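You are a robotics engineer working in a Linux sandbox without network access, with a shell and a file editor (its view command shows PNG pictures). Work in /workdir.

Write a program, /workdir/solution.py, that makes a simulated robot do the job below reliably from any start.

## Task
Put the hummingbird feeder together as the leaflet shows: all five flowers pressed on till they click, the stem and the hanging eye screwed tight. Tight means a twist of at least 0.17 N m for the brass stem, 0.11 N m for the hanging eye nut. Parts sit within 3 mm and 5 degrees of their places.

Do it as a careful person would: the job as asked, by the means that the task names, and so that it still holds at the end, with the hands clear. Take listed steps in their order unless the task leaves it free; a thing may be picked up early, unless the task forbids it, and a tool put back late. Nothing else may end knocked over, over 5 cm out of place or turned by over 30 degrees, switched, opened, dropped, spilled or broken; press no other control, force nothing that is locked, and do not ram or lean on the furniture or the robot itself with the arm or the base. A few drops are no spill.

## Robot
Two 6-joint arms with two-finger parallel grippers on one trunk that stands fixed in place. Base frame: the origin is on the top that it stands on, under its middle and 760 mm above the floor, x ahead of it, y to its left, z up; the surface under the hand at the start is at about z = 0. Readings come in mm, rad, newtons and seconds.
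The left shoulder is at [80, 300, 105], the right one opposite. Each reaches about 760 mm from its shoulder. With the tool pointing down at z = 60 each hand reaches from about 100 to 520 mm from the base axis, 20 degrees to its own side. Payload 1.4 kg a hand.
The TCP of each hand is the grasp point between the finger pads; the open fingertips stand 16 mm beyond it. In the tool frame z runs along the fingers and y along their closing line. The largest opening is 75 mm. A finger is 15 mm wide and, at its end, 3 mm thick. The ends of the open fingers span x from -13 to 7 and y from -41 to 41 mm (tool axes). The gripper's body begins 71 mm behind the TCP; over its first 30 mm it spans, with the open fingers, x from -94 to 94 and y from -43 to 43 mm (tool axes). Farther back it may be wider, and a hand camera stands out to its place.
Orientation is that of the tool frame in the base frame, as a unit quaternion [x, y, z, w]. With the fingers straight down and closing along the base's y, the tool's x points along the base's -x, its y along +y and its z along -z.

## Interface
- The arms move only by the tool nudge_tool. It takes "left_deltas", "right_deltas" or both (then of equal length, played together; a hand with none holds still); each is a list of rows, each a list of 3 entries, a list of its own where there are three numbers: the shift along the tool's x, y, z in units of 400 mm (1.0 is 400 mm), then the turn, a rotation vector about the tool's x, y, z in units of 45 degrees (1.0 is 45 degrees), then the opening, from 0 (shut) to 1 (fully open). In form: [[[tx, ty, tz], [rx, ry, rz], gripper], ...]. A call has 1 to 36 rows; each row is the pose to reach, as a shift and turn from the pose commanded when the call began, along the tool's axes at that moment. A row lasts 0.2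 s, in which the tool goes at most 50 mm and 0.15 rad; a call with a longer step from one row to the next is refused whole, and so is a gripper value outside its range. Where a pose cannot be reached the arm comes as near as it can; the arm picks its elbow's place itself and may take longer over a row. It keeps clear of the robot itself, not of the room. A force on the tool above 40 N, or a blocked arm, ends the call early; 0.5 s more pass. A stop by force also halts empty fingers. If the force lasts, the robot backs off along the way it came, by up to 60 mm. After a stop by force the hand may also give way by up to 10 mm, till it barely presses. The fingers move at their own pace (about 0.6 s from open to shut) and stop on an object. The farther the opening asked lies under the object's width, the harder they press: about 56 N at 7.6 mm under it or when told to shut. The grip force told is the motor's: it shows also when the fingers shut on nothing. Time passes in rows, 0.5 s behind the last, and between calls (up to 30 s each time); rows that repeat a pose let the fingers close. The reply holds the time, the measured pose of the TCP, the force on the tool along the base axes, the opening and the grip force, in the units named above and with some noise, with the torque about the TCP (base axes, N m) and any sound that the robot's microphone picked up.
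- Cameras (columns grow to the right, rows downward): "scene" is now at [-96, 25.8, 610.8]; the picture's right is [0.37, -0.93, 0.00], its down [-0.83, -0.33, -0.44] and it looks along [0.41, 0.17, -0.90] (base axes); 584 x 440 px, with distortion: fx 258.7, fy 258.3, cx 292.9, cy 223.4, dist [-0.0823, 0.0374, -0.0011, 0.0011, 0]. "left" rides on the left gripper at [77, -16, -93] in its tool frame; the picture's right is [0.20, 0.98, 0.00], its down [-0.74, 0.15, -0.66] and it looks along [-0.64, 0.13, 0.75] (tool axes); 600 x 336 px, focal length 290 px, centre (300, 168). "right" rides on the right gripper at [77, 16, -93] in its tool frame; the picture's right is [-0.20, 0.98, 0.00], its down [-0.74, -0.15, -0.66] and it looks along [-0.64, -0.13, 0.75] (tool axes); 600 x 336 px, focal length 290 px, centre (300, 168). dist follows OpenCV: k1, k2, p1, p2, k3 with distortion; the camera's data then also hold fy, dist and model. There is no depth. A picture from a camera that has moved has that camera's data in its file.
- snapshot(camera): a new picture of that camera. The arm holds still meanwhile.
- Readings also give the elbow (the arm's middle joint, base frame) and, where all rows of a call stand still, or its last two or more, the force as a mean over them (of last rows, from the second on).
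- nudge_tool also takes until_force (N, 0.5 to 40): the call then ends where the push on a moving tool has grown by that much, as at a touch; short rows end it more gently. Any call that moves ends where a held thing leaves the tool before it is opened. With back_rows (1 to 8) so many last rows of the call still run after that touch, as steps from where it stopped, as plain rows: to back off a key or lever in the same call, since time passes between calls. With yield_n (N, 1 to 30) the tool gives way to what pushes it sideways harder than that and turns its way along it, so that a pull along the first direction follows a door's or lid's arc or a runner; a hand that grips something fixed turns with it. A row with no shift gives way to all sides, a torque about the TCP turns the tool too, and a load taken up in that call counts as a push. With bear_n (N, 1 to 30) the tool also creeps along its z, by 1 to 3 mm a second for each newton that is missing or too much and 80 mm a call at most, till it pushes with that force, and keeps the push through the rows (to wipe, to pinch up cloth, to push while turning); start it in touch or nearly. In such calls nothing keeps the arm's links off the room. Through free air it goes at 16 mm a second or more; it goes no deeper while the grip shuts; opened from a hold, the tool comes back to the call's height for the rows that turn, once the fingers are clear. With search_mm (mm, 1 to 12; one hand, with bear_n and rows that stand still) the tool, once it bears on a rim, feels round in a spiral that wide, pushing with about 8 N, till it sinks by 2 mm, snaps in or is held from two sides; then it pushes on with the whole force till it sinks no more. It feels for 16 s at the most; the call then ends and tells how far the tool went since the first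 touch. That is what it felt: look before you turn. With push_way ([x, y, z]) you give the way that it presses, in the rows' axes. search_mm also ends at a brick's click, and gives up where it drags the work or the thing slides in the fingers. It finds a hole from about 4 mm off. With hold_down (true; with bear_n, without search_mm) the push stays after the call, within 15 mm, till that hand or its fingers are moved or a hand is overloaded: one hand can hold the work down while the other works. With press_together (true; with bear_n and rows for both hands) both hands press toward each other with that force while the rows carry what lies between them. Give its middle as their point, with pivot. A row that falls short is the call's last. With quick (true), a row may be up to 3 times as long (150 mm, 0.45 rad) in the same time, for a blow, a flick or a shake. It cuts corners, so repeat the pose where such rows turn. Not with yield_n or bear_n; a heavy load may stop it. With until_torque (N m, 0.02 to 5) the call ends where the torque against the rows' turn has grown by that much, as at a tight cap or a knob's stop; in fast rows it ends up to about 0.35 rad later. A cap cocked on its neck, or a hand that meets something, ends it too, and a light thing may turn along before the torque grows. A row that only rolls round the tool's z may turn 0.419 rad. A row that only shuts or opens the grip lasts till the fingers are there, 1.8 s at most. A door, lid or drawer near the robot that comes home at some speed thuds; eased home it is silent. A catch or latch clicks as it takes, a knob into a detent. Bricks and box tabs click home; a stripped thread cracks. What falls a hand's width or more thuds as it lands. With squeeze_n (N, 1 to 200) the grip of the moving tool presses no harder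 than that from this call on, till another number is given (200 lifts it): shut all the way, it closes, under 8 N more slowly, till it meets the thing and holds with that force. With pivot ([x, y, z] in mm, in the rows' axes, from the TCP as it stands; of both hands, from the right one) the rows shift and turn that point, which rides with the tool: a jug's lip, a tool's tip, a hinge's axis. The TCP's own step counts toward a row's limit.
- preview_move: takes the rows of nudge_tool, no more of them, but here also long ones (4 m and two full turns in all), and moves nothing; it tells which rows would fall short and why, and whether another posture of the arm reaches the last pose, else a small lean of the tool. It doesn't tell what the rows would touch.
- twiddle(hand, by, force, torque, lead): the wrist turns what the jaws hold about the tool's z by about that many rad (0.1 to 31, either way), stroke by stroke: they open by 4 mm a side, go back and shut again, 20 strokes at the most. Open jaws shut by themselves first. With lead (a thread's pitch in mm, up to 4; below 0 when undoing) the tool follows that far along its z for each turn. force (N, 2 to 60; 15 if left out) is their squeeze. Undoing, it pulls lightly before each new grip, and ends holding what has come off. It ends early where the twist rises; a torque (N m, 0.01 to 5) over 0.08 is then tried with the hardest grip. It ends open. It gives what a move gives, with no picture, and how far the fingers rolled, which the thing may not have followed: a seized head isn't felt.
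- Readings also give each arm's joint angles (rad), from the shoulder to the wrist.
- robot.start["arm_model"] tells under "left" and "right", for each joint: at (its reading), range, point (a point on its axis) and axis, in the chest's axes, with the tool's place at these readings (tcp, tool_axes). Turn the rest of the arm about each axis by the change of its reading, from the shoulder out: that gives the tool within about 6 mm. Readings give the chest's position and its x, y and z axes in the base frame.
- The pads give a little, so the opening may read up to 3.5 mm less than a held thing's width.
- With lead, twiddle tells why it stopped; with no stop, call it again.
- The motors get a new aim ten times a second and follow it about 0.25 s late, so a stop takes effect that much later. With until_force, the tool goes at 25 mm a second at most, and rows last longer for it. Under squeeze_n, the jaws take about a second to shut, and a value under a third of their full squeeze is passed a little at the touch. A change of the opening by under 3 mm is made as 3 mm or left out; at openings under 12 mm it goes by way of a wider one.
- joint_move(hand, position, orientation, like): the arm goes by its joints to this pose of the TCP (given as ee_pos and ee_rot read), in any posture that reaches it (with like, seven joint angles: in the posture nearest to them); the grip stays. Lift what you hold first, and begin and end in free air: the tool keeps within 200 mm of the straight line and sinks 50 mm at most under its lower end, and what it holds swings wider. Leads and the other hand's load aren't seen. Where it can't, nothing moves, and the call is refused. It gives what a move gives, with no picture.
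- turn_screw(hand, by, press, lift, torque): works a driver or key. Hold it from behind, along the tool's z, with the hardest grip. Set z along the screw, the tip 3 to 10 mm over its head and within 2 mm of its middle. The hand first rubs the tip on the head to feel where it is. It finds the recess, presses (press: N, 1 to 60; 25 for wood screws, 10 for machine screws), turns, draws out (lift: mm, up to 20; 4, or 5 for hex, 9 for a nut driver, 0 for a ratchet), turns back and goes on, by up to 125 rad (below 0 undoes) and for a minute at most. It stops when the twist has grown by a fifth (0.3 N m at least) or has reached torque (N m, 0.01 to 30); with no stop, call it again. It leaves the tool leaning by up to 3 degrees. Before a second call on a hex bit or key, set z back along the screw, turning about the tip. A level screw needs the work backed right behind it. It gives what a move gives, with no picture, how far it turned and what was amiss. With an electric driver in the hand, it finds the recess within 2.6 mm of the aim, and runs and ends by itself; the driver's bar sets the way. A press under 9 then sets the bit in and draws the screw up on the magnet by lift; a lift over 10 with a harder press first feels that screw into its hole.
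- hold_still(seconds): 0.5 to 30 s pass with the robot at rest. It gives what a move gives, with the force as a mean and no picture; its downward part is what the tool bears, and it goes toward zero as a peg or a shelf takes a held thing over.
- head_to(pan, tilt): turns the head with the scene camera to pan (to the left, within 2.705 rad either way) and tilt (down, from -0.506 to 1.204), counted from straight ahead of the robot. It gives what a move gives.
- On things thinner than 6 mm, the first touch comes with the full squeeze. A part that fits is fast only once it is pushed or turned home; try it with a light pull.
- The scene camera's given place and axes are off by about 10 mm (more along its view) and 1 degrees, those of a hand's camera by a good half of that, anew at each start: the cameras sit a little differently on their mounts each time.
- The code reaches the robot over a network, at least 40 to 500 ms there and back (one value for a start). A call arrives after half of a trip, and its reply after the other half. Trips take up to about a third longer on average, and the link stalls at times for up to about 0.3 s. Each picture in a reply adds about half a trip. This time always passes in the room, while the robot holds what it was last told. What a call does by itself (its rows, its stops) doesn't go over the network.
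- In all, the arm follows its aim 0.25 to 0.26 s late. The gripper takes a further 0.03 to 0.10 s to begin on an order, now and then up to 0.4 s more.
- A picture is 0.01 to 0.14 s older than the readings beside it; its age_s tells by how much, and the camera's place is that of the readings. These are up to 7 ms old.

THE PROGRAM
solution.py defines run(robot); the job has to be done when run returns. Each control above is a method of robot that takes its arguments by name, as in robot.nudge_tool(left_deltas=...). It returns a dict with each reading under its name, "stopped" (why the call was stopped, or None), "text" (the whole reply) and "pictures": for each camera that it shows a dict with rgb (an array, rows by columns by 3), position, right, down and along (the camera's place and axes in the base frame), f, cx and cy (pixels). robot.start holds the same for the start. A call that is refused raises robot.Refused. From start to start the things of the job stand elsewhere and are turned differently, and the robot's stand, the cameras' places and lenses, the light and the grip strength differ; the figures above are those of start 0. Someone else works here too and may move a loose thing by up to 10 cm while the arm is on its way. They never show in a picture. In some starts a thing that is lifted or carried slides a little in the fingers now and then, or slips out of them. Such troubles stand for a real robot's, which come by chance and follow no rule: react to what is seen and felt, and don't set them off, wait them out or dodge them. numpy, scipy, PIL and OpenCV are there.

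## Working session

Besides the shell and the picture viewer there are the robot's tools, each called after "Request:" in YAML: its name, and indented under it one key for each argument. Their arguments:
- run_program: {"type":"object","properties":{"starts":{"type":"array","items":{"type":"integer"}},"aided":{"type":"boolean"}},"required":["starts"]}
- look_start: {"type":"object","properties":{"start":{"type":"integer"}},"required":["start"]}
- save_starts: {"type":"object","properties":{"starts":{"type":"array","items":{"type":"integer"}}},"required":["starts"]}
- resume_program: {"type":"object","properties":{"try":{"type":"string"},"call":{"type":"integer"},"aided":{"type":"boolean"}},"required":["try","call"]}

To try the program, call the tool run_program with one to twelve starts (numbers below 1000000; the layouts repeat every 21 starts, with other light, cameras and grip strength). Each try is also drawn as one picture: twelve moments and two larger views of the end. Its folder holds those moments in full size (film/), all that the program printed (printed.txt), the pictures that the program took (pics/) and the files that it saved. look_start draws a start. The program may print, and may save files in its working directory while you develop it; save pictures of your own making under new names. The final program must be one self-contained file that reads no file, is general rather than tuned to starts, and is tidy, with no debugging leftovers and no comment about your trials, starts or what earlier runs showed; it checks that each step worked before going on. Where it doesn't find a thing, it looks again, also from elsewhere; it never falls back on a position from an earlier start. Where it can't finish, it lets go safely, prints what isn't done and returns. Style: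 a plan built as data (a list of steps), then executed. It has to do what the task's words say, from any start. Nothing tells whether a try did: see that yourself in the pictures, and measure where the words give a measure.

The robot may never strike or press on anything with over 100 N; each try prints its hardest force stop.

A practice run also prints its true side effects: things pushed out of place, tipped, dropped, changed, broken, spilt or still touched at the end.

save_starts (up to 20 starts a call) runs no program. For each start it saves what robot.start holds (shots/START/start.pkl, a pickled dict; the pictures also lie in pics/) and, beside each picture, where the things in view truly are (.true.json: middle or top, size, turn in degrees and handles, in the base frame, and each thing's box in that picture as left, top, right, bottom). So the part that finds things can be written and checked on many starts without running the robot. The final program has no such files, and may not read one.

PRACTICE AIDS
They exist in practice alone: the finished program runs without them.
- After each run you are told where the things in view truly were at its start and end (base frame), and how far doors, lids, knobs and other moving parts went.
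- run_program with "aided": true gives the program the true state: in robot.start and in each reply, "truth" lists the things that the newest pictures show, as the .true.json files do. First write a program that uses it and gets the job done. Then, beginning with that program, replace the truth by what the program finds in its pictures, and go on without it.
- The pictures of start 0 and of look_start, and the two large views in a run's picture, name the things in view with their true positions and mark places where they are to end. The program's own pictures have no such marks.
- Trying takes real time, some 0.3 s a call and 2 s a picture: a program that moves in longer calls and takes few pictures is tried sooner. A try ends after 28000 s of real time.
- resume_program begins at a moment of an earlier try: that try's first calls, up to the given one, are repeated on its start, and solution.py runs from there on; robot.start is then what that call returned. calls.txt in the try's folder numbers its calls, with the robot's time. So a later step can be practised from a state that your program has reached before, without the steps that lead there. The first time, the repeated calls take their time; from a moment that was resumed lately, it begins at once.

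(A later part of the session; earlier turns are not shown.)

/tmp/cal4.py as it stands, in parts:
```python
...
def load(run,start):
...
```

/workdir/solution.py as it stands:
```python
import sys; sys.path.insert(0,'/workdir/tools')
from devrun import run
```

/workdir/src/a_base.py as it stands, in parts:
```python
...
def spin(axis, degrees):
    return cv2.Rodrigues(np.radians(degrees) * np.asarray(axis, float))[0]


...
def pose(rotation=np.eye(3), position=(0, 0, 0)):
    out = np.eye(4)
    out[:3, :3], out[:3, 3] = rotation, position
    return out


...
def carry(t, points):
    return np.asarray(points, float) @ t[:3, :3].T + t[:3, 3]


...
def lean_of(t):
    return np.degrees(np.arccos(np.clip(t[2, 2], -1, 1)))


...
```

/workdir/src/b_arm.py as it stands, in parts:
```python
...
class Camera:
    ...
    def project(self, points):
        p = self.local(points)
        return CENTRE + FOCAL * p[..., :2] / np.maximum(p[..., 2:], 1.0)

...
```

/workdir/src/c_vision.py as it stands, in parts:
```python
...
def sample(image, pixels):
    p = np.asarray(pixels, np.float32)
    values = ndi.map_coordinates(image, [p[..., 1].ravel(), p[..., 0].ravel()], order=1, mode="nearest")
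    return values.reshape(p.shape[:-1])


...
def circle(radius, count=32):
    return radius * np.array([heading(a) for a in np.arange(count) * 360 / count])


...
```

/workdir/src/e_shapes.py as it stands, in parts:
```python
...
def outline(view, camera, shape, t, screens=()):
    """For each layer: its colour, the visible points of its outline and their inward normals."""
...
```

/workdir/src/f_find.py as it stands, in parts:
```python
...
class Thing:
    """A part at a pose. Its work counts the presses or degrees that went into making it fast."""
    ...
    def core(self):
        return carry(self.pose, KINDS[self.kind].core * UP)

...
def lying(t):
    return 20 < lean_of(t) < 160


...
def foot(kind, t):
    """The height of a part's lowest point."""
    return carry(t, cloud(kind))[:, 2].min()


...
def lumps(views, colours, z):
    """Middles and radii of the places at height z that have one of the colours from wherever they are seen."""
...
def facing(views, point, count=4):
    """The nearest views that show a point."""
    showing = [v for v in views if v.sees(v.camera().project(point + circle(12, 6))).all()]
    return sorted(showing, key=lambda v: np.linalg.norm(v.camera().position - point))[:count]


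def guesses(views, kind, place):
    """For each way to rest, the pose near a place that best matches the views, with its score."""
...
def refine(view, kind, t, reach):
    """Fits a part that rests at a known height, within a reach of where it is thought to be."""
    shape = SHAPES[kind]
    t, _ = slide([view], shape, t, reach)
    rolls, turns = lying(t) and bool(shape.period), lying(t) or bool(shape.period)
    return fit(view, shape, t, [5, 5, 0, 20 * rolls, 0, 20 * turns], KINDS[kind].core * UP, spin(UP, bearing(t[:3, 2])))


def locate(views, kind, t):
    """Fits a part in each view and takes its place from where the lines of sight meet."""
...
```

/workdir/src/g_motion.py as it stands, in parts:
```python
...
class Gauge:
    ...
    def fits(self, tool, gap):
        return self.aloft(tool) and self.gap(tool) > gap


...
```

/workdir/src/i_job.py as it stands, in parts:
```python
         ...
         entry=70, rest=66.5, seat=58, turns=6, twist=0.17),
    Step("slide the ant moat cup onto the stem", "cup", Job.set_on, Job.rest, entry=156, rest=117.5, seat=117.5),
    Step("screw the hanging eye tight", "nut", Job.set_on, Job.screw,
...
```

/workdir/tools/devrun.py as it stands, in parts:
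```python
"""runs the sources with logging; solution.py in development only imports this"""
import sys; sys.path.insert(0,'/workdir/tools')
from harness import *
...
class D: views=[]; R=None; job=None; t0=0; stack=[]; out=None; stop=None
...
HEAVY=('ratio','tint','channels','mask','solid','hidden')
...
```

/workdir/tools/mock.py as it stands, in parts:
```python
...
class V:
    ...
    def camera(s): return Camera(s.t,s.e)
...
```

```bash
cd /workdir; cat src/f_find.py; grep -n "cup" src/e_shapes.py
```

```text
# ---------------------------------------------------------------- finding the parts

@dataclass
class Kind:
    """A part: the colour, height and radius of its bulk, the leans it can rest at, and how it is held.

    A hold is a height on the part and its width there; a second one is for the part upside down.
    The sway is how many degrees of tilt in the fingers its outline can be trusted to show.
    """
    count: int
    colour: str
    core: float
    radius: float
    leans: tuple
    holds: tuple
    squeeze: float
    sway: float = 1.5


KINDS = {
    "basin": Kind(1, "red", core=14, radius=11.5, leans=(0,), holds=((27, 23.4),), squeeze=30),
    "cover": Kind(1, "red", core=8, radius=79, leans=(0,), holds=((22, 28.6),), squeeze=30),
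    "flower": Kind(5, "yellow", core=10, radius=13, leans=(0, 66, 180), holds=((15.3, 31), (3, 20.5)), squeeze=30),
    "stem": Kind(1, "yellow", core=8, radius=11, leans=(0, 92), holds=((57.5, 21),), squeeze=200),
    "cup": Kind(1, "red", core=14, radius=20, leans=(0, 90, 180), holds=((19, 44.8), (12, 44.8)), squeeze=15),
    "nut": Kind(1, "yellow", core=7, radius=11, leans=(0, 90, 109), holds=((9, 22.8),), squeeze=30, sway=0),
}
ZONE = np.stack(np.meshgrid(np.arange(20, 500, 2.0), np.arange(-260, 560, 2.0), [0.0], indexing="ij"), -1)[:, :, 0]
PLAIN = 0.5


@dataclass(eq=False)
class Thing:
    """A part at a pose. Its work counts the presses or degrees that went into making it fast."""
    kind: str
    pose: np.ndarray
    upturned: bool = False
    fast: bool = False
    work: float = 0.0

    def points(self):
        return carry(self.pose, cloud(self.kind))

    def pieces(self, frame=np.eye(4)):
        return SHAPES[self.kind].pieces(frame @ self.pose)

    def top(self):
        return self.points()[:, 2].max()

    def core(self):
        return carry(self.pose, KINDS[self.kind].core * UP)

    def grip(self):
        return carry(self.pose, KINDS[self.kind].holds[self.upturned][0] * UP)

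    def width(self):
        return KINDS[self.kind].holds[self.upturned][1]


def lying(t):
    return 20 < lean_of(t) < 160


def faces(piece):
    return np.unique(ConvexHull(piece).equations.round(4), axis=0)


def outside(planes, points):
    """How far points lie outside a convex piece, at least."""
    return (points @ planes[:, :3].T + planes[:, 3]).max(-1)


@lru_cache
def cloud(kind):
    """Points that fill a part."""
    points = [circle(74, 96) + 28 * UP, np.zeros((1, 3))] if kind == "basin" else []
    for piece in SHAPES[kind].pieces():
        steps = [np.linspace(a, b, int((b - a) / 5) + 3) for a, b in zip(piece.min(0), piece.max(0))]
        grid = np.stack(np.meshgrid(*steps), -1).reshape(-1, 3)
        points += [piece, grid[outside(faces(piece), grid) < 0.01]]
    return np.concatenate(points)


def foot(kind, t):
    """The height of a part's lowest point."""
    return carry(t, cloud(kind))[:, 2].min()


def come_to_rest(kind, t):
    """A part as it ends up when it is let go at a pose."""
    lean = min(KINDS[kind].leans, key=lambda a: abs(a - lean_of(t)))
    resting = righted(t, lean) @ t
    return Thing(kind, shifted(resting, (foot(kind, t) - foot(kind, resting)) * UP), upturned=lean == 180)


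@lru_cache
def rests(kind, lean):
    """The poses in which a part rests on the table with this lean, its core over the origin."""
    period, poses = SHAPES[kind].period, []
    for roll in np.arange(4) * period / 4 if period else [0]:
        t = pose(spin([0, 1, 0], lean) @ spin(UP, roll))
        t = shifted(t, -Thing(kind, t).core() * [1, 1, 0] - foot(kind, t) * UP)
        poses += [pose(spin(UP, turn)) @ t for turn in (range(0, 360, 5) if 0 < lean < 180 else [0])]
    return np.array(poses)


def lumps(views, colours, z):
    """Middles and radii of the places at height z that have one of the colours from wherever they are seen."""
    cells, hits, misses = ZONE + z * UP, 0, 0
    for view in views:
        camera = view.camera()
        pixels = camera.project(cells)
        seen = view.sees(pixels) & (np.linalg.norm(cells - camera.position, axis=-1) < 480)
        hits = hits + (seen & covered(sum(view.solid[colour] for colour in colours), pixels))
        misses = misses + (seen & ~covered(view.solid["red"] | view.solid["yellow"], pixels))
    depth = blur(2 * ndi.distance_transform_edt(ndi.binary_fill_holes((hits >= 2) & (hits > 1.4 * misses))), 0.8)
    peaks = (depth == ndi.maximum_filter(depth, 13)) & (depth > 3)
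    return list(zip(cells[peaks], depth[peaks]))


def facing(views, point, count=4):
    """The nearest views that show a point."""
    showing = [v for v in views if v.sees(v.camera().project(point + circle(12, 6))).all()]
    return sorted(showing, key=lambda v: np.linalg.norm(v.camera().position - point))[:count]


def guesses(views, kind, place):
    """For each way to rest, the pose near a place that best matches the views, with its score."""
    points = cloud(kind)[np.random.default_rng(0).permutation(len(cloud(kind)))[:100]]
    offsets = np.r_[np.zeros((1, 3)), circle(2.5, 6), circle(5, 12)]
    images = [(np.minimum(view.tint[KINDS[kind].colour], 0.55), view.camera()) for view in views]
    for lean in KINDS[kind].leans:
        poses = pose(position=place) @ rests(kind, lean)
        spots = points @ poses[:, :3, :3].transpose(0, 2, 1) + poses[:, None, :3, 3]
        tint = np.array([sum(nearest(image, camera.project(spots + offset)) for image, camera in images)
                         for offset in offsets]).sum(2)
        likely, axis = [], 2 if 0 < lean < 180 else 0
        for t in poses[np.argsort(-tint.max(0))]:
            if len(likely) < 6 and all(t[:3, axis] @ other[:3, axis] < 0.975 for other in likely):
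                likely.append(t)
        t, score = max((slide(views, SHAPES[kind], t, 8 + KINDS[kind].radius / 6) for t in likely), key=lambda s: s[1])
        yield score, kind, t


def refine(view, kind, t, reach):
    """Fits a part that rests at a known height, within a reach of where it is thought to be."""
    shape = SHAPES[kind]
    t, _ = slide([view], shape, t, reach)
    rolls, turns = lying(t) and bool(shape.period), lying(t) or bool(shape.period)
    return fit(view, shape, t, [5, 5, 0, 20 * rolls, 0, 20 * turns], KINDS[kind].core * UP, spin(UP, bearing(t[:3, 2])))


def locate(views, kind, t):
    """Fits a part in each view and takes its place from where the lines of sight meet."""
    fits = sorted(((refine(view, kind, t, 4), view) for view in views), key=lambda pair: -pair[0].support)
    best, matrix, vector = fits[0][0], np.zeros((3, 3)), np.zeros(3)
    for found, view in fits:
        core = Thing(kind, found.pose).core()
        sight = core - view.camera().position
        weight = found.support ** 4 / (sight @ sight) * (1.001 * np.eye(3) - np.outer(unit(sight), unit(sight)))
        matrix, vector = matrix + weight, vector + weight @ core
    if not fits[1][0].support:
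        return Fit(t)
    t = shifted(best.pose, np.linalg.solve(matrix, vector) - Thing(kind, best.pose).core())
    return Fit(t, (best.support + fits[1][0].support) / 2)


def find(views, wanted, known=(), floors=(3,)):
    """Parts that rest at about one of the floors' heights, at most as many of each kind as wanted."""
    fits = []
    for colour, floor in product(("red", "yellow"), floors):
        for middle, radius in lumps(views, [colour], floor + 11):
            near = facing(views, middle)
            kinds = [k for k in +wanted if KINDS[k].colour == colour and 0.3 < radius / KINDS[k].radius < 2]
            found = [g for k in kinds if len(near) > 1 for g in guesses(near, k, middle - 11 * UP) if g[0] > 0]
            for _, kind, t in sorted(found, key=lambda g: -g[0])[:3]:
                fits.append((kind, locate(near, kind, t), floor))
    things = []
    for kind, found, floor in sorted(fits, key=lambda f: 0.1 * (lean_of(f[1].pose) > 160) - f[1].support):
        thing = Thing(kind, found.pose, upturned=bool(lean_of(found.pose) > 160))
        apart = all(np.linalg.norm(t.points() - thing.core(), axis=1).min() > 7 for t in [*known, *things])
        level = -12 < foot(kind, found.pose) - floor < 12
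        if found.support > PLAIN and apart and level and census(things)[kind] < wanted[kind]:
            things.append(thing)
    return things


def census(things):
    return Counter(thing.kind for thing in things)


def presence(view, thing, others):
    """Whether a part's colour fills its place; None if too much of that place is hidden."""
    colour, camera = KINDS[thing.kind].colour, view.camera()
    screens = [piece for other in others if KINDS[other.kind].colour == colour or other.top() > thing.top() + 5
               for piece in other.pieces()]
    own = paint(thing.pieces(), camera) > 0
    free = own & (paint(screens, camera) == 0) & ~view.hidden
    pixels = camera.project(thing.points())
    if free.sum() * (np.abs(pixels - CENTRE) < CENTRE).all(1).mean() <= 0.3 * own.sum():
        return None
    return bool(view.solid[colour][free].mean() > 0.5)
40:    "cup": Shape([("red", [lathe((0, 17.75), (6.1, 21.6), (7.5, 22.6), (24.2, 22.8)), lathe((20, 7.5), (27.5, 7.5))])]),
```

```bash
cd /workdir; cat src/e_shapes.py | sed -n 1,162p; grep -h "fit pick cup" runs/05[4]_*/dev.txt runs/04[0-6]_*/dev.txt | cut -c1-110
```

```text
# ---------------------------------------------------------------- the parts' shapes

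def lathe(*rings):
    """A convex turned piece from (height, radius) pairs."""
    return np.concatenate([circle(r, 72 if r > 40 else 24) + h * UP for h, r in rings])


def hoop(height, radius, wire):
    """An upright ring in the plane y = 0, as short convex pieces."""
    ball = np.r_[circle(wire, 8), circle(wire, 8)[:, [0, 2, 1]], circle(wire, 8)[:, [2, 0, 1]]]
    nodes = circle(radius, 12)[:, [0, 2, 1]] + height * UP
    return [np.r_[ball + a, ball + b] for a, b in zip(nodes, np.roll(nodes, 1, 0))]


@dataclass
class Shape:
    """Layers of one colour each, the foremost first, the angle at which it repeats, and its round marks.

    A layer without a colour only hides what is behind it.
    """
    layers: list
    period: float = 0.0
    marks: dict = field(default_factory=dict)

    def pieces(self, t=np.eye(4)):
        return [carry(t, piece) for _, pieces in self.layers for piece in pieces]


SHAPES = {
    "basin": Shape([("yellow", [lathe((37, 3.9), (68.5, 3.9), (69, 3.4))]),
                    ("red", [lathe((5, 11.63), (36.5, 11.63))])]),
    "cover": Shape([("red", [lathe((0, 79.2), (8.1, 79.2), (11.5, 76.3)), lathe((11, 14.3), (30, 14.3))])],
                   72, {"dot": circle(SPIGOT_RING, 5) + SPIGOT_Z * UP}),
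    "flower": Shape([("yellow", [lathe((0, 10.5), (14, 10.5))]
                      + [lathe((13.2, 6.75), (16.5, 6.75)) + p for p in circle(9.95, 6)])],
                    60, {"eye": EYE_Z * UP[None]}),
    "stem": Shape([("yellow", [lathe((0, 12.5), (14.2, 12.5), (19.6, 5.6)), lathe((19, 4.95), (52, 4.95)),
                               lathe((51.6, 4.95), (56.3, 11), (59.5, 11)),
                               lathe((59, 2.85), (97.3, 2.85), (97.6, 2.5))])]),
    "cup": Shape([("red", [lathe((0, 17.75), (6.1, 21.6), (7.5, 22.6), (24.2, 22.8)), lathe((20, 7.5), (27.5, 7.5))])]),
    "nut": Shape([("yellow", [lathe((0, 12), (11.2, 12), (16, 3))] + hoop(26.5, 10.85, 1.85))], 180),
}


# ---------------------------------------------------------------- fitting shapes to pictures

def outline(view, camera, shape, t, screens=()):
    """For each layer: its colour, the visible points of its outline and their inward normals."""
    front, layers = paint(screens, camera), []
    for colour, pieces in shape.layers:
        pieces = [carry(t, piece) for piece in pieces]
        points, normals = [], []
        for piece in pieces:
            pixels = camera.project(piece)
            hull = cv2.convexHull(pixels.astype(np.float32), returnPoints=False)[:, 0]
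            hull = np.r_[hull, hull[0]]
            sides = np.diff(pixels[hull], axis=0)
            length = np.r_[0, np.cumsum(np.linalg.norm(sides, axis=1))]
            at = np.arange(0.5, length[-1], max(2.0, length[-1] / 160))
            points.append(np.stack([np.interp(at, length, piece[hull, i]) for i in range(3)], 1))
            normals.append(unit(sides[np.searchsorted(length, at) - 1, ::-1]) * [-1, 1])
        points, normals = np.concatenate(points), np.concatenate(normals)
        pixels = camera.project(points)
        keep = ~covered(front, pixels + 2 * normals) & view.sees(pixels - normals) & view.sees(pixels + normals)
        front = paint(pieces, camera, front)
        keep &= ~covered(front, pixels - 2 * normals)
        layers.append((colour, points[keep], normals[keep]))
    return [layer for layer in layers if layer[0]]


def colour_edges(view, colour, pixels, normals, reach):
    """Where the colour sets in along each normal, and whether it does so clearly."""
    t = np.arange(-reach - 3, reach + 3.01, 0.5)
    line = pixels[:, None] + normals[:, None] * t[None, :, None]
    rgb, tint = np.stack([sample(channel, line) for channel in view.channels], -1), sample(view.tint[colour], line)
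    rise = tint[:, 7:-1] - tint[:, 1:-7]
    best = (np.linalg.norm(rgb[:, 5:-3] - rgb[:, 3:-5], axis=2) * np.clip(rise / 0.45, 0, 1) ** 2).argmax(1)
    i, k = np.arange(len(pixels)), np.clip(best, 2, rise.shape[1] - 3)
    around = rgb[i[:, None], k[:, None] + np.arange(9)]
    steps = np.einsum("ntc,nc->nt", np.diff(around, axis=1), unit(around[:, -1] - around[:, 0]))
    weight = np.maximum(steps, 0) ** 3 + 1e-9
    at = t[k] + weight @ np.arange(0.25, 4, 0.5) / weight.sum(1)
    return pixels + normals * at[:, None], (np.abs(best - k) < 2) & (rise[i, k] > 0.1) & (tint[i, k + 7] > 0.3)


def slide(views, shape, guess, reach, ways=np.eye(3)[:2], screens=()):
    """Shifts a shape to where its colours are most plainly inside its outline; gives that and a score."""
    steps = np.linspace(-reach, reach, 2 * int(min(reach / 1.3, 12)) + 1)
    grid = np.stack(np.meshgrid(steps, steps), -1).reshape(-1, 2) @ ways
    score = -1e-3 * np.linalg.norm(grid, axis=1)
    for view in views:
        camera = view.camera()
        for colour, points, normals in outline(view, camera, shape, guess, screens):
            pixels = camera.project(points[::2] + grid[:, None])
            inner, outer = (nearest(view.tint[colour], pixels + gap * normals[::2]) for gap in (2, -2))
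            score = score + (np.clip(inner - outer, -0.1, 0.3) - 0.1).sum(1)
    return shifted(guess, grid[score.argmax()]), score.max()


def sight_marks(view, shape, t, screens):
    """The shape's marks that are in sight, as (sort, index, pixel), and its turn that matches them."""
    camera, seen, turn = view.camera(), [], 0.0
    front = paint(screens, camera)
    for sort, marks in shape.marks.items() if lean_of(t) < 20 else ():
        z = carry(t, marks)[:, 2].mean()
        pixels = camera.project(dark_dots(view, z)[0] if sort == "dot" else flower_eyes(view, z))
        for pixel in pixels[~covered(front, pixels)]:
            eye, ray = carry(inverse(t), camera.position), camera.rays(pixel) @ t[:3, :3]
            place = eye + ray * (marks[0, 2] - eye[2]) / ray[2]
            if abs(np.linalg.norm(place[:2]) - np.linalg.norm(marks[0, :2])) < 4:
                seen.append((sort, place, pixel))
    if seen and "dot" in shape.marks:
        phases = np.array([5 * bearing(place) for _, place, _ in seen])
        turn = wrap(phases[(np.abs(wrap(phases - phases[:, None])) < 25).sum(1).argmax()]) / 5
    gaps = [np.linalg.norm(shape.marks[sort] - spin(UP, -turn) @ place, axis=1) for sort, place, _ in seen]
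    return [(sort, gap.argmin(), pixel) for (sort, _, pixel), gap in zip(seen, gaps) if gap.min() < 5], turn


@dataclass
class Fit:
    """A pose, the share of the outline that has an edge there, and the marks seen as (sort, index)."""
    pose: np.ndarray
    support: float = 0.0
    marks: tuple = ()


def fit(view, shape, t, spread, pivot=np.zeros(3), axes=np.eye(3), screens=()):
    """Moves a shape till its outline lies on the view's colour edges and its marks on those seen.

    The spread tells how far its pivot may be off along and about the axes (0: not at all).
    """
    spread, camera, marks = np.array(spread, float), view.camera(), []
    free, pivot = np.nonzero(spread)[0], carry(t, pivot)

    def placed(x):
        full = np.zeros(6)
        full[free] = x
        return shifted(turned(t, axes @ full[3:], 1, pivot), axes @ full[:3])

    def residuals(x):
        miss = camera.project(carry(placed(x), found[:, :3])) - found[:, 3:5]
        return np.r_[(miss * found[:, 5:]).sum(1), x / spread[free]]

    x = np.zeros(len(free))
    for stage, reach in enumerate((4, 3, 2, 2)):
        if stage == 2:
            marks, turn = sight_marks(view, shape, placed(x), screens)
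            t = t @ pose(spin(UP, turn))
        found, total = [], 0
        for colour, points, normals in outline(view, camera, shape, placed(x), screens):
            edges, good = colour_edges(view, colour, camera.project(points), normals, reach)
            found.append(np.c_[carry(inverse(placed(x)), points), edges, normals][good])
            total += len(points)
        count = sum(map(len, found))
        if count < 12:
            return Fit(t)
        found = np.concatenate(found + [[np.r_[shape.marks[sort][index], pixel, way] for way in np.eye(2)] * 12
                                        for sort, index, pixel in marks])
        x, r = solve(residuals, x, 0.3 * reach, 5)
    return Fit(placed(x), (np.abs(r[:count]) < 1.2).sum() / total, tuple(mark[:2] for mark in marks))


[326]   fit pick cup s0.67 [343.4 238.7   4. ] lean 0.0 yaw 0 marks  | cup[350, 237, 18]t0y-90
[465]   fit pick cup s0.71 [285.5 236.5   4. ] lean 0.0 yaw 0 marks  | cup[300, 237, 18]t0y-90
[289]   fit pick cup s0.60 [276.6 235.1   4. ] lean 0.0 yaw 0 marks  | cup[300, 237, 18]t0y-90
[324]   fit pick cup s0.63 [395.2 245.3   4. ] lean 0.0 yaw 0 marks  | cup[400, 237, 18]t0y-90
[287]   fit pick cup s0.73 [395.3 234.4   4. ] lean 0.0 yaw 0 marks  | cup[400, 237, 18]t0y-90
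[287]   fit pick cup s0.65 [359.4 237.7   4. ] lean 0.0 yaw 0 marks  | cup[350, 237, 18]t0y-90
[333]   fit pick cup s0.70 [353.9 241.8   4. ] lean 0.0 yaw 0 marks  | cup[350, 237, 18]t0y-90
[352]   fit pick cup s0.40 [288.2 236.4  31.5] lean 180.0 yaw 180 marks  | cup[300, 237, 18]t0y-90
[393]   fit pick cup s0.57 [285.7 236.1   4. ] lean 0.0 yaw 0 marks  | cup[300, 237, 18]t0y-90
[367]   fit pick cup s0.58 [345.4 286.1   4. ] lean 0.0 yaw 0 marks  | cup[347, 285, 22]t14y-59
[361]   fit pick cup s0.50 [288.2 236.9  31.5] lean 180.0 yaw 180 marks  | cup[300, 237, 18]t0y-90
[375]   fit pick cup s0.00 [166.6 386.5  22.8] lean 90.0 yaw -23 marks  | cup[169, 361, 14]t0y-44
[419]   fit pick cup s0.75 [155.4 360.9   0. ] lean 0.0 yaw 0 marks  | cup[169, 361, 14]t0y-44
[292]   fit pick cup s0.84 [393.2 278.    4. ] lean 0.0 yaw 0 marks  | cup[395, 275, 18]t0y-64
[617]   fit pick cup s0.71 [293.8 230.2   4. ] lean 0.0 yaw 0 marks  | cup[309, 232, 18]t0y-89
[295]   fit pick cup s0.68 [392.1 277.2   4. ] lean 0.0 yaw 0 marks  | cup[394, 275, 18]t0y-64
[272]   fit pick cup s0.91 [343.  238.3   4. ] lean 0.0 yaw 0 marks  | cup[350, 237, 18]t0y-90
[329]   fit pick cup s0.59 [385.7 250.5   4. ] lean 0.0 yaw 0 marks  | cup[396, 249, 18]t0y64
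[318]   fit pick cup s0.58 [406.  216.6   4. ] lean 0.0 yaw 0 marks  | cup[405, 209, 18]t0y-80
[283]   fit pick cup s0.59 [395.2 234.    4. ] lean 0.0 yaw 0 marks  | cup[400, 237, 18]t0y-90
[280]   fit pick cup s0.70 [396.7 271.3   4. ] lean 0.0 yaw 0 marks  | cup[407, 270, 18]t0y-159
[280]   fit pick cup s0.79 [276.2 234.2   4. ] lean 0.0 yaw 0 marks  | cup[300, 237, 18]t0y-90
[278]   fit pick cup s0.76 [410. 267.   4.] lean 0.0 yaw 0 marks  | cup[398, 269, 18]t0y-68
[280]   fit pick cup s0.63 [395.3 245.    4. ] lean 0.0 yaw 0 marks  | cup[400, 237, 18]t0y-90
[303]   fit pick cup s0.72 [354.8 240.4   4. ] lean 0.0 yaw 0 marks  | cup[351, 236, 18]t0y-90
[305]   fit pick cup s0.59 [411.7 249.3   4. ] lean 0.0 yaw 0 marks  | cup[400, 237, 18]t0y-90
[312]   fit pick cup s0.58 [409.5 214.6   4. ] lean 0.0 yaw 0 marks  | cup[408, 214, 18]t0y-52
[285]   fit pick cup s0.66 [359.7 238.5   4. ] lean 0.0 yaw 0 marks  | cup[350, 237, 18]t0y-90
[279]   fit pick cup s0.00 [397.  216.6   4. ] lean 0.0 yaw 0 marks  | cup[405, 188, 18]t180y-134
[320]   fit pick cup s0.91 [405.  192.8  31.5] lean 180.0 yaw 180 marks  | cup[405, 188, 18]t180y-134
[333]   fit pick cup s0.10 [338.1 190.3  26.8] lean 90.0 yaw 174 marks  | cup[338, 177, 18]t0y-119
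[375]   fit pick cup s0.72 [337.2 181.5   4. ] lean 0.0 yaw 0 marks  | cup[338, 177, 18]t0y-119
[400]   fit pick cup s0.68 [393.4 232.7   4. ] lean 0.0 yaw 0 marks  | cup[400, 237, 18]t0y-90
```

```bash
cd /workdir; cat > /tmp/cup.py <<'E'
import sys; sys.path.insert(0,'/workdir/tools')
from devrun import *
import itertools
for d in sys.argv[1:]:
    try: V=pickle.load(open(f'/workdir/runs/{d}/views.pkl','rb'))
    except Exception as e: print(d,e); continue
    groups=[list(g) for k,g in itertools.groupby(V,lambda v:'tour' in v.tag) if k]
    for g in groups:
        T=[t for v in g for t in (v.truth or []) if t['name'].endswith('moat cup')]
        if not T or T[0]['centre'][2]>40: continue
        g=g[-14:]
        L=[l for l in lumps(g,['red'],14) if np.linalg.norm(l[0][:2]-T[0]['centre'][:2])<30]
        if not L: print(d,'no lump'); continue
        mid,r=max(L,key=lambda l:l[1]); near=facing(g,mid)
        out=[]
        for sc,k,t in guesses(near,'cup',mid-11*UP):
            f=locate(near,k,t); out.append('l%3.0f sc%5.1f s%.2f z%+.0f %s'%(lean_of(t),sc,f.support,foot(k,f.pose),[round(refine(v,k,t,4).support,2) for v in near] if lean_of(t)!=90 and abs(lean_of(t)-90)>1 else ''))
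        print(d,g[0].n,'tilt',T[0]['tilt'],' | '.join(out).replace('np.float64',''),flush=True)
    for v in V:
        for k in HEAVY: v.__dict__.pop(k,None)
E
export OMP_NUM_THREADS=1; (python3 /tmp/cup.py 054_start74 054_start95 054_start116 054_start21 054_start72 > /tmp/o1.txt & python3 /tmp/cup.py 054_start48 054_start86 054_start103 054_start62 054_start56 $(grep -l "cup.*t180" runs/04*/dev.txt | cut -d/ -f2) > /tmp/o2.txt; wait); cat /tmp/o1.txt /tmp/o2.txt | tr -d '()'
```

```text
Traceback (most recent call last):
  File "/tmp/cup.py", line 17, in <module>
    f=locate(near,k,t); out.append('l%3.0f sc%5.1f s%.2f z%+.0f %s'%(lean_of(t),sc,f.support,foot(k,f.pose),[round(refine(v,k,t,4).support,2) for v in near] if lean_of(t)!=90 and abs(lean_of(t)-90)>1 else ''))
  File "/workdir/src/f_find.py", line 155, in locate
    fits = sorted(((refine(view, kind, t, 4), view) for view in views), key=lambda pair: -pair[0].support)
  File "/workdir/src/f_find.py", line 155, in <genexpr>
    fits = sorted(((refine(view, kind, t, 4), view) for view in views), key=lambda pair: -pair[0].support)
                    ~~~~~~^^^^^^^^^^^^^^^^^^
  File "/workdir/src/f_find.py", line 150, in refine
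    return fit(view, shape, t, [5, 5, 0, 20 * rolls, 0, 20 * turns], KINDS[kind].core * UP, spin(UP, bearing(t[:3, 2])))
  File "/workdir/tools/devrun.py", line 42, in fit2
    view.fits.append(dict(name=name,shape=shape if name=='feeder' else None,t=t,a=a,k=k,pose=r.pose,support=r.support,why=D.stack[-1]))
                                                                                                                          ~~~~~~~^^^^
IndexError: list index out of range
Traceback (most recent call last):
  File "/tmp/cup.py", line 17, in <module>
    f=locate(near,k,t); out.append('l%3.0f sc%5.1f s%.2f z%+.0f %s'%(lean_of(t),sc,f.support,foot(k,f.pose),[round(refine(v,k,t,4).support,2) for v in near] if lean_of(t)!=90 and abs(lean_of(t)-90)>1 else ''))
  File "/workdir/src/f_find.py", line 155, in locate
    fits = sorted(((refine(view, kind, t, 4), view) for view in views), key=lambda pair: -pair[0].support)
  File "/workdir/src/f_find.py", line 155, in <genexpr>
    fits = sorted(((refine(view, kind, t, 4), view) for view in views), key=lambda pair: -pair[0].support)
                    ~~~~~~^^^^^^^^^^^^^^^^^^
  File "/workdir/src/f_find.py", line 150, in refine
    return fit(view, shape, t, [5, 5, 0, 20 * rolls, 0, 20 * turns], KINDS[kind].core * UP, spin(UP, bearing(t[:3, 2])))
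  File "/workdir/tools/devrun.py", line 42, in fit2
    view.fits.append(dict(name=name,shape=shape if name=='feeder' else None,t=t,a=a,k=k,pose=r.pose,support=r.support,why=D.stack[-1]))
                                                                                                                          ~~~~~~~^^^^
IndexError: list index out of range
```

```bash
cd /workdir; sed -i 's/^import itertools/import itertools; D.stack.append("survey")/' /tmp/cup.py; export OMP_NUM_THREADS=1; (python3 /tmp/cup.py 054_start74 054_start95 054_start116 054_start21 054_start72 > /tmp/o1.txt & python3 /tmp/cup.py 054_start48 054_start86 054_start103 054_start62 054_start56 $(grep -l "cup.*t180" runs/04*/dev.txt | cut -d/ -f2) > /tmp/o2.txt; wait); cat /tmp/o1.txt /tmp/o2.txt | tr -d '()'
cat > /tmp/cv.py <<'E'
import sys; sys.path.insert(0,'/workdir/tools')
from devrun import *
import itertools; D.stack.append("survey")
tiles=[]
def tile(v,ts):
    c=v.camera(); img=cv2.resize(v.rgb,None,fx=4,fy=4,interpolation=cv2.INTER_CUBIC)
    for t,col in ts:
        for _,P,N in outline(v,c,SHAPES['cup'],t):
            for p in c.project(P): cv2.circle(img,tuple(((p+0.5)*4).astype(int)),1,col,-1)
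    m=((c.project(carry(ts[0][0],14*UP))+.5)*4).astype(int); img=np.pad(img,((200,200),(200,200),(0,0)))
    return img[m[1]:m[1]+400,m[0]:m[0]+400]
for d,n in (('054_start74',352),('054_start95',361),('054_start74',393)):
    V=pickle.load(open(f'/workdir/runs/{d}/views.pkl','rb')); v=next(v for v in V if v.n==n); t=v.fits[0]['t']
    a=refine(v,'cup',pose(position=(*t[:2,3],4)),14); b=refine(v,'cup',pose(spin([0,1,0],180),(*t[:2,3],31.5)),14)
    print(d,n,a.support,b.support); tiles.append(tile(v,[(a.pose,(0,255,0))]))
g=[v for v in V if 'tour' in v.tag][:14]; near=facing(g,np.array([287,236,14]))
for v in near[:3]: tiles.append(tile(v,[(refine(v,'cup',pose(position=(287,236,4)),6).pose,(0,255,0))]))
cv2.imwrite('/workdir/view/a.png',np.vstack([np.hstack(tiles[:3]),np.hstack(tiles[3:])])[...,::-1])
E
python3 /tmp/cv.py
```

```text
054_start74 35 tilt 0 l  0 sc 33.1 s0.90 z+3 [0.7, 0.62, 0.92, 0.88] | l 90 sc 16.5 s0.61 z-3  | l180 sc 26.7 s0.87 z+6 [0.9, 0.64, 0.62, 0.85]
054_start74 364 tilt 0 l  0 sc 28.9 s0.94 z+2 [0.62, 0.9, 0.83, 0.98] | l 90 sc  8.6 s0.54 z-2  | l180 sc 25.7 s0.76 z+5 [0.72, 0.76, 0.75, 0.76]
054_start95 35 tilt 0 l  0 sc 32.7 s0.87 z+3 [0.69, 0.69, 0.84, 0.9] | l 90 sc 14.8 s0.55 z-2  | l180 sc 26.2 s0.84 z+6 [0.85, 0.62, 0.64, 0.84]
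054_start95 389 tilt 0 l  0 sc 23.6 s0.89 z-3 [0.87, 0.9, 0.86, 0.56] | l 90 sc  9.0 s0.69 z-7  | l180 sc 33.6 s0.76 z+1 [0.74, 0.72, 0.78, 0.54]
054_start116 35 tilt 0 l  0 sc 32.1 s0.93 z+4 [0.78, 0.83, 0.97, 0.89] | l 90 sc 15.2 s0.67 z-2  | l180 sc 24.3 s0.89 z+6 [0.85, 0.66, 0.71, 0.92]
054_start116 119 tilt 0 l  0 sc 29.6 s0.87 z+2 [0.92, 0.81, 0.69, 0.82] | l 90 sc  9.0 s0.54 z+5  | l180 sc 22.8 s0.83 z+7 [0.76, 0.64, 0.81, 0.86]
054_start116 157 tilt 0 l  0 sc 28.9 s0.95 z+4 [0.7, 0.96, 0.95, 0.89] | l 90 sc 13.5 s0.68 z-3  | l180 sc 20.9 s0.83 z+7 [0.76, 0.77, 0.69, 0.89]
054_start21 5 tilt 0 l  0 sc 32.5 s0.93 z+4 [0.63, 0.62, 0.94, 0.92] | l 90 sc 17.2 s0.57 z+0  | l180 sc 19.3 s0.78 z+7 [0.71, 0.57, 0.77, 0.79]
054_start72 5 tilt 0 l  0 sc 33.0 s0.94 z+3 [0.67, 0.89, 0.87, 0.98] | l 90 sc 15.7 s0.67 z-2  | l180 sc 27.3 s0.75 z+6 [0.68, 0.73, 0.64, 0.77]
054_start48 5 tilt 0 l  0 sc 30.4 s0.85 z+4 [0.72, 0.87, 0.82, 0.74] | l 90 sc 18.0 s0.62 z-3  | l180 sc 27.6 s0.71 z+6 [0.71, 0.69, 0.71, 0.56]
054_start48 197 tilt 0 l  0 sc 28.7 s0.88 z+1 [0.63, 0.93, 0.82, 0.72] | l 90 sc 11.8 s0.51 z-2  | l180 sc 27.4 s0.72 z+3 [0.64, 0.71, 0.73, 0.55]
054_start86 5 tilt 0 l  0 sc 29.2 s0.89 z+3 [0.68, 0.92, 0.85, 0.69] | l 90 sc 12.6 s0.51 z-3  | l180 sc 27.4 s0.71 z+5 [0.73, 0.58, 0.69, 0.69]
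054_start86 253 tilt 14 l  0 sc 24.5 s0.78 z+4 [0.77, 0.64, 0.65, 0.79] | l 90 sc 17.1 s0.64 z-1  | l180 sc 16.4 s0.81 z+8 [0.91, 0.6, 0.55, 0.71]
054_start103 5 tilt 0 l  0 sc 32.0 s0.90 z+3 [0.63, 0.91, 0.8, 0.89] | l 90 sc 16.4 s0.59 z-2  | l180 sc 28.9 s0.79 z+6 [0.67, 0.82, 0.6, 0.77]
054_start103 194 tilt 0 l  0 sc 29.9 s0.89 z+2 [0.63, 0.85, 0.86, 0.92] | l 90 sc 13.0 s0.60 z-2  | l180 sc 29.0 s0.72 z+4 [0.62, 0.69, 0.55, 0.75]
054_start62 5 tilt 0 l  0 sc 32.5 s0.96 z+4 [0.7, 0.93, 0.96, 0.95] | l 90 sc 15.9 s0.60 z-2  | l180 sc 23.2 s0.76 z+7 [0.65, 0.73, 0.69, 0.79]
054_start56 5 tilt 0 l  0 sc 30.0 s0.99 z+3 [0.83, 0.98, 0.93, 1.0] | l 90 sc 16.2 s0.67 z-3  | l180 sc 27.7 s0.76 z+5 [0.69, 0.73, 0.79, 0.69]
046_start45 5 tilt 0 l  0 sc 29.7 s0.97 z+3 [0.72, 0.95, 1.0, 0.92] | l 90 sc 14.4 s0.67 z-2  | l180 sc 28.1 s0.75 z+5 [0.63, 0.71, 0.78, 0.71]
046_start45 291 tilt 180 l  0 sc 24.1 s0.80 z+1 [0.81, 0.76, 0.64, 0.79] | l 90 sc 10.7 s0.59 z-4  | l180 sc 25.1 s1.00 z+3 [0.99, 1.0, 0.85, 1.0]
046_start45 345 tilt 0 l  0 sc 28.3 s0.86 z+3 [0.78, 0.88, 0.84, 0.84] | l 90 sc 14.7 s0.66 z+0  | l180 sc 24.1 s0.78 z+5 [0.71, 0.66, 0.85, 0.6]
054_start74 352 0.6764705882352942 0.39552238805970147
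054_start95 361 0.7819548872180451 0.5
054_start74 393 0.5661764705882353 0.26865671641791045
```

View /workdir/view/a.png

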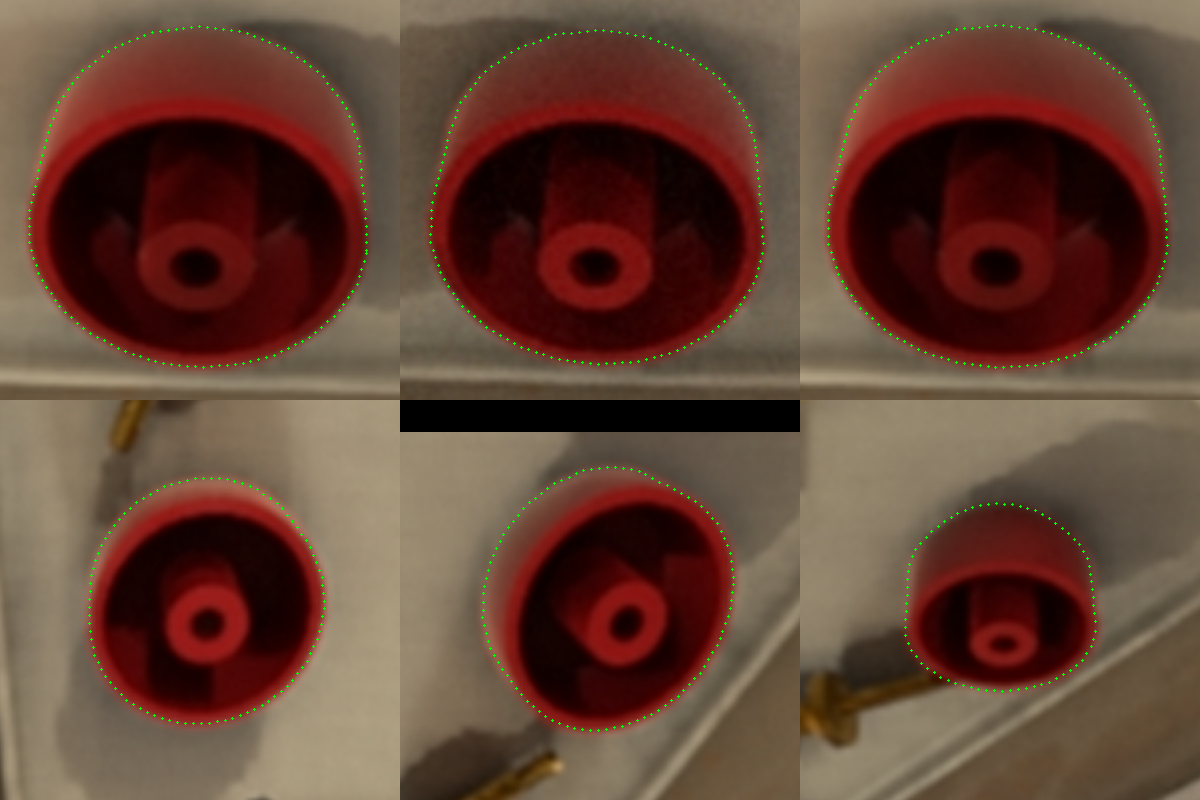

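```bash
cd /workdir; sed -n 1,75p src/c_vision.py; cat > /tmp/cup2.py <<'E'
import sys; sys.path.insert(0,'/workdir/tools')
from devrun import *
import itertools; D.stack.append("survey")
def ratio(v,top):
    red=v.channels[0]-v.channels[1]; c=v.camera()
    ring,rim=(np.concatenate([sample(red,c.project(top+circle(r,24))) for r in rs]) for rs in ((12,14,16),(5,19,21,23)))
    return np.median(ring)/np.percentile(rim,85)
for d in sys.argv[1:]:
    try: V=pickle.load(open(f'/workdir/runs/{d}/views.pkl','rb'))
    except Exception as e: print(d,e); continue
    groups=[list(g) for k,g in itertools.groupby(V,lambda v:'tour' in v.tag) if k]
    for g in groups:
        T=[t for v in g for t in (v.truth or []) if t['name'].endswith('moat cup')]
        if not T or T[0]['centre'][2]>40: continue
        g=g[-30:]
        L=[l for l in lumps(g,['red'],14) if np.linalg.norm(l[0][:2]-T[0]['centre'][:2])<30]
        if not L: print(d,'no lump'); continue
        mid,r=max(L,key=lambda l:l[1]); near=facing(g,mid)
        out=[]
        for sc,k,t in guesses(near,'cup',mid-11*UP):
            if lying(t): continue
            f=locate(near,k,t); th=Thing(k,f.pose); top=th.core()*[1,1,0]+(th.top()-2)*UP
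            out.append('l%3.0f s%.2f %s'%(lean_of(t),f.support,np.array([ratio(v,top) for v in near])))
        print(d,g[0].n,'tilt',T[0]['tilt'],' | '.join(out),flush=True)
E
export OMP_NUM_THREADS=1; (python3 /tmp/cup2.py $(ls runs | grep ^054) > /tmp/o1.txt & python3 /tmp/cup2.py $(ls runs | grep ^046) > /tmp/o2.txt; wait); cat /tmp/o1.txt /tmp/o2.txt; grep -l "cup\[[^]]*\]t1[5-8][0-9]" runs/*/dev.txt
```

```text
# ---------------------------------------------------------------- pictures

# One finger in the tool frame, y counted from its pad: the edges that the camera sees, and its bulk.
FINGER = np.array([[6.18, 3.12, 14.61], [6.53, 7.57, -11.75], [7.0, 23.16, -50],
                   [6.18, 0, 14.61], [-5.92, 0, 14.61], [-47.68, 2.52, -31]])
FINGER_EDGES = ((0, 1, 8, 1), (1, 2, 10, 1), (3, 4, 3, -1), (4, 5, 14, -1))
FINGER_KNEE = [[6.5, 7.6, -11.8], [6.5, 0, -11.8], [-30, 1.4, -11.8], [-30, 7.6, -11.8]]
FINGER_BULK = (np.array([[6.2, 3.1, TIP], [6.2, 0, TIP], [-5.9, 0, TIP], [-5.9, 3.1, TIP]] + FINGER_KNEE),
               np.array(FINGER_KNEE + [[7, 31, -69], [7, 0, -69], [-82, 3, -69], [-82, 20, -69]]))
PALM = np.array([[x, y, z] for x in (-94, 10) for y in (-45, 45) for z in (-68, -100)])
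SIZE = (336, 600)


def sample(image, pixels):
    p = np.asarray(pixels, np.float32)
    values = ndi.map_coordinates(image, [p[..., 1].ravel(), p[..., 0].ravel()], order=1, mode="nearest")
    return values.reshape(p.shape[:-1])


def nearest(image, pixels):
    cols, rows = np.moveaxis(np.clip(np.rint(pixels), 0, [SIZE[1] - 1, SIZE[0] - 1]).astype(int), -1, 0)
    return image[rows, cols]


def covered(mask, pixels):
    return nearest(mask, pixels) > 0


def blur(image, sigma):
    return cv2.GaussianBlur(image.astype(np.float32), (0, 0), sigma)


def circle(radius, count=32):
    return radius * np.array([heading(a) for a in np.arange(count) * 360 / count])


def paint(pieces, camera, mask=None):
    """The pixels covered by convex pieces."""
    mask = np.zeros(SIZE, np.uint8) if mask is None else mask
    for piece in pieces:
        corners = np.clip(camera.project(piece), -3000, 3000)
        cv2.fillConvexPoly(mask, cv2.convexHull(np.rint(corners * 16).astype(np.int32)), 1, shift=4)
    return mask


def hand_pieces(width):
    return [(piece + [0, width / 2, 0]) * [1, side, 1] for piece in FINGER_BULK for side in (1, -1)] + [PALM]


def find_edges(image, pixels, normals, reach):
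    """Where the image rises most steeply along each normal, and how steeply."""
    t = np.arange(-reach - 1, reach + 1.01, 0.5)
    v = sample(image, pixels[:, None] + normals[:, None] * t[None, :, None])
    g = v[:, 2:] - v[:, :-2]
    g, t = 0.25 * g[:, :-2] + 0.5 * g[:, 1:-1] + 0.25 * g[:, 2:], t[2:-2]
    k, i = np.clip(g.argmax(1), 1, len(t) - 2), np.arange(len(pixels))
    a, b, c = g[i, k - 1], g[i, k], g[i, k + 1]
    at = t[k] + 0.5 * np.clip(0.5 * (a - c) / np.minimum(a - 2 * b + c, -1e-9), -0.5, 0.5)
    return pixels + normals * at[:, None], b * ((b >= a) & (b >= c))


class View:
    """A hand picture with the readings it was taken at. The grey fingers give its white balance."""

    def __init__(self, arm, rgb):
        self.arm, self.rgb = arm, rgb
        self.read, self.q, self.width = arm.read_pose(), arm.joints(), arm.width()
        self.develop()

    def develop(self):
        hand = paint(hand_pieces(self.width), Camera(np.eye(4), self.arm.error))
        self.hidden = cv2.dilate(hand, np.ones((5, 5), np.uint8)) > 0
        grey = np.median(self.rgb[cv2.erode(hand, np.ones((25, 25), np.uint8)) > 0], axis=0) + 4
        r, g, b = np.moveaxis(blur(self.rgb, 0.6) * (grey.mean() / grey).astype(np.float32), 2, 0)
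        self.ratio = {"red": np.log((r + 8) / (g + 8)), "yellow": np.log((g + 8) / (b + 8))}
054_start103 5 tilt 0 l  0 s0.90 [0.27 0.48 0.55 0.65] | l180 s0.79 [0.45 0.49 0.55 0.64]
054_start103 194 tilt 0 l  0 s0.89 [0.35 0.53 0.54 0.62] | l180 s0.72 [0.47 0.5  0.58 0.62]
054_start116 5 tilt 0 l  0 s0.83 [0.29 0.26 0.3  0.31] | l180 s0.81 [0.38 0.34 0.41 0.46]
054_start116 90 tilt 0 l  0 s0.87 [0.19 0.22 0.24 0.35] | l180 s0.78 [0.22 0.29 0.29 0.46]
054_start116 157 tilt 0 l  0 s0.95 [0.35 0.35 0.46 0.61] | l180 s0.83 [0.45 0.39 0.53 0.76]
054_start21 5 tilt 0 l  0 s0.93 [0.25 0.31 0.49 0.67] | l180 s0.78 [0.34 0.34 0.53 0.73]
054_start48 5 tilt 0 l  0 s0.85 [0.3  0.56 0.47 0.61] | l180 s0.71 [0.38 0.54 0.53 0.62]
054_start48 197 tilt 0 l  0 s0.88 [0.34 0.59 0.49 0.65] | l180 s0.72 [0.44 0.6  0.55 0.63]
054_start56 5 tilt 0 l  0 s0.99 [0.23 0.53 0.46 0.6 ] | l180 s0.76 [0.32 0.52 0.51 0.62]
054_start62 5 tilt 0 l  0 s0.96 [0.25 0.51 0.54 0.59] | l180 s0.76 [0.32 0.5  0.59 0.64]
054_start72 5 tilt 0 l  0 s0.94 [0.3  0.48 0.52 0.63] | l180 s0.75 [0.41 0.47 0.59 0.66]
054_start74 5 tilt 0 l  0 s0.67 [0.3  0.27 0.34 0.38] | l180 s0.84 [0.37 0.35 0.44 0.44]
054_start74 364 tilt 0 l  0 s0.94 [0.32 0.41 0.49 0.55] | l180 s0.76 [0.41 0.49 0.63 0.68]
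054_start86 5 tilt 0 l  0 s0.89 [0.42 0.56 0.66 0.53] | l180 s0.71 [0.5  0.53 0.67 0.59]
054_start86 253 tilt 14 l  0 s0.78 [0.58 0.46 0.71 0.55] | l180 s0.81 [0.78 0.48 0.6  0.54]
054_start95 5 tilt 0 l  0 s0.69 [0.26 0.22 0.34 0.39] | l180 s0.82 [0.35 0.3  0.45 0.49]
054_start95 389 tilt 0 l  0 s0.89 [0.24 0.23 0.35 0.41] | l180 s0.76 [0.33 0.28 0.4  0.53]
046_start25 5 tilt 0 l  0 s0.99 [0.33 0.51 0.61 0.52] | l180 s0.79 [0.38 0.5  0.62 0.57]
046_start27 5 tilt 0 l  0 s0.94 [0.28 0.58 0.52 0.62] | l180 s0.76 [0.35 0.56 0.56 0.63]
046_start30 5 tilt 0 l  0 s0.95 [0.28 0.45 0.55 0.51] | l180 s0.75 [0.42 0.47 0.58 0.53]
046_start33 5 tilt 0 l  0 s0.95 [0.25 0.53 0.53 0.52] | l180 s0.82 [0.32 0.5  0.54 0.54]
046_start33 39 tilt 0 l  0 s0.99 [0.22 0.58 0.42 0.59] | l180 s0.74 [0.25 0.59 0.46 0.6 ]
046_start34 5 tilt 0 l  0 s0.96 [0.25 0.53 0.47 0.63] | l180 s0.77 [0.29 0.53 0.48 0.61]
046_start34 217 tilt 0 l  0 s0.84 [0.27 0.57 0.51 0.6 ] | l180 s0.74 [0.31 0.61 0.54 0.58]
046_start34 254 tilt 0 l  0 s0.85 [0.31 0.59 0.49 0.58] | l180 s0.67 [0.4  0.59 0.56 0.59]
046_start34 291 tilt 0 l  0 s0.84 [0.27 0.56 0.47 0.59] | l180 s0.70 [0.33 0.54 0.53 0.61]
046_start36 5 tilt 0 l  0 s0.93 [0.3  0.57 0.47 0.62] | l180 s0.78 [0.35 0.54 0.52 0.66]
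046_start36 214 tilt 0 l  0 s0.97 [0.28 0.6  0.49 0.64] | l180 s0.78 [0.34 0.63 0.52 0.66]
046_start36 251 tilt 0 l  0 s0.95 [0.42 0.54 0.61 0.52] | l180 s0.81 [0.52 0.56 0.62 0.58]
046_start36 288 tilt 0 l  0 s0.95 [0.28 0.58 0.45 0.64] | l180 s0.75 [0.37 0.56 0.52 0.64]
046_start39 5 tilt 0 l  0 s0.97 [0.25 0.53 0.46 0.61] | l180 s0.77 [0.28 0.56 0.48 0.6 ]
046_start39 135 tilt 0 l  0 s0.98 [0.33 0.48 0.53 0.55] | l180 s0.77 [0.42 0.52 0.54 0.56]
046_start41 5 tilt 0 l  0 s0.93 [0.3  0.53 0.58 0.57] | l180 s0.78 [0.46 0.5  0.62 0.62]
046_start45 5 tilt 0 l  0 s0.97 [0.24 0.56 0.49 0.58] | l180 s0.75 [0.31 0.55 0.56 0.58]
046_start45 291 tilt 180 l  0 s0.80 [1.04 0.99 1.   1.02] | l180 s1.00 [1.06 1.02 0.99 1.03]
046_start45 345 tilt 0 l  0 s0.86 [0.22 0.41 0.33 0.51] | l180 s0.78 [0.25 0.47 0.4  0.51]
046_start47 5 tilt 0 l  0 s0.99 [0.27 0.59 0.48 0.62] | l180 s0.71 [0.33 0.57 0.54 0.65]
046_start47 60 tilt 0 l  0 s0.98 [0.27 0.64 0.5  0.66] | l180 s0.77 [0.32 0.62 0.52 0.67]
046_start47 247 tilt 0 l  0 s1.00 [0.36 0.56 0.6  0.56] | l180 s0.79 [0.43 0.57 0.62 0.58]
runs/046_start45/dev.txt
```

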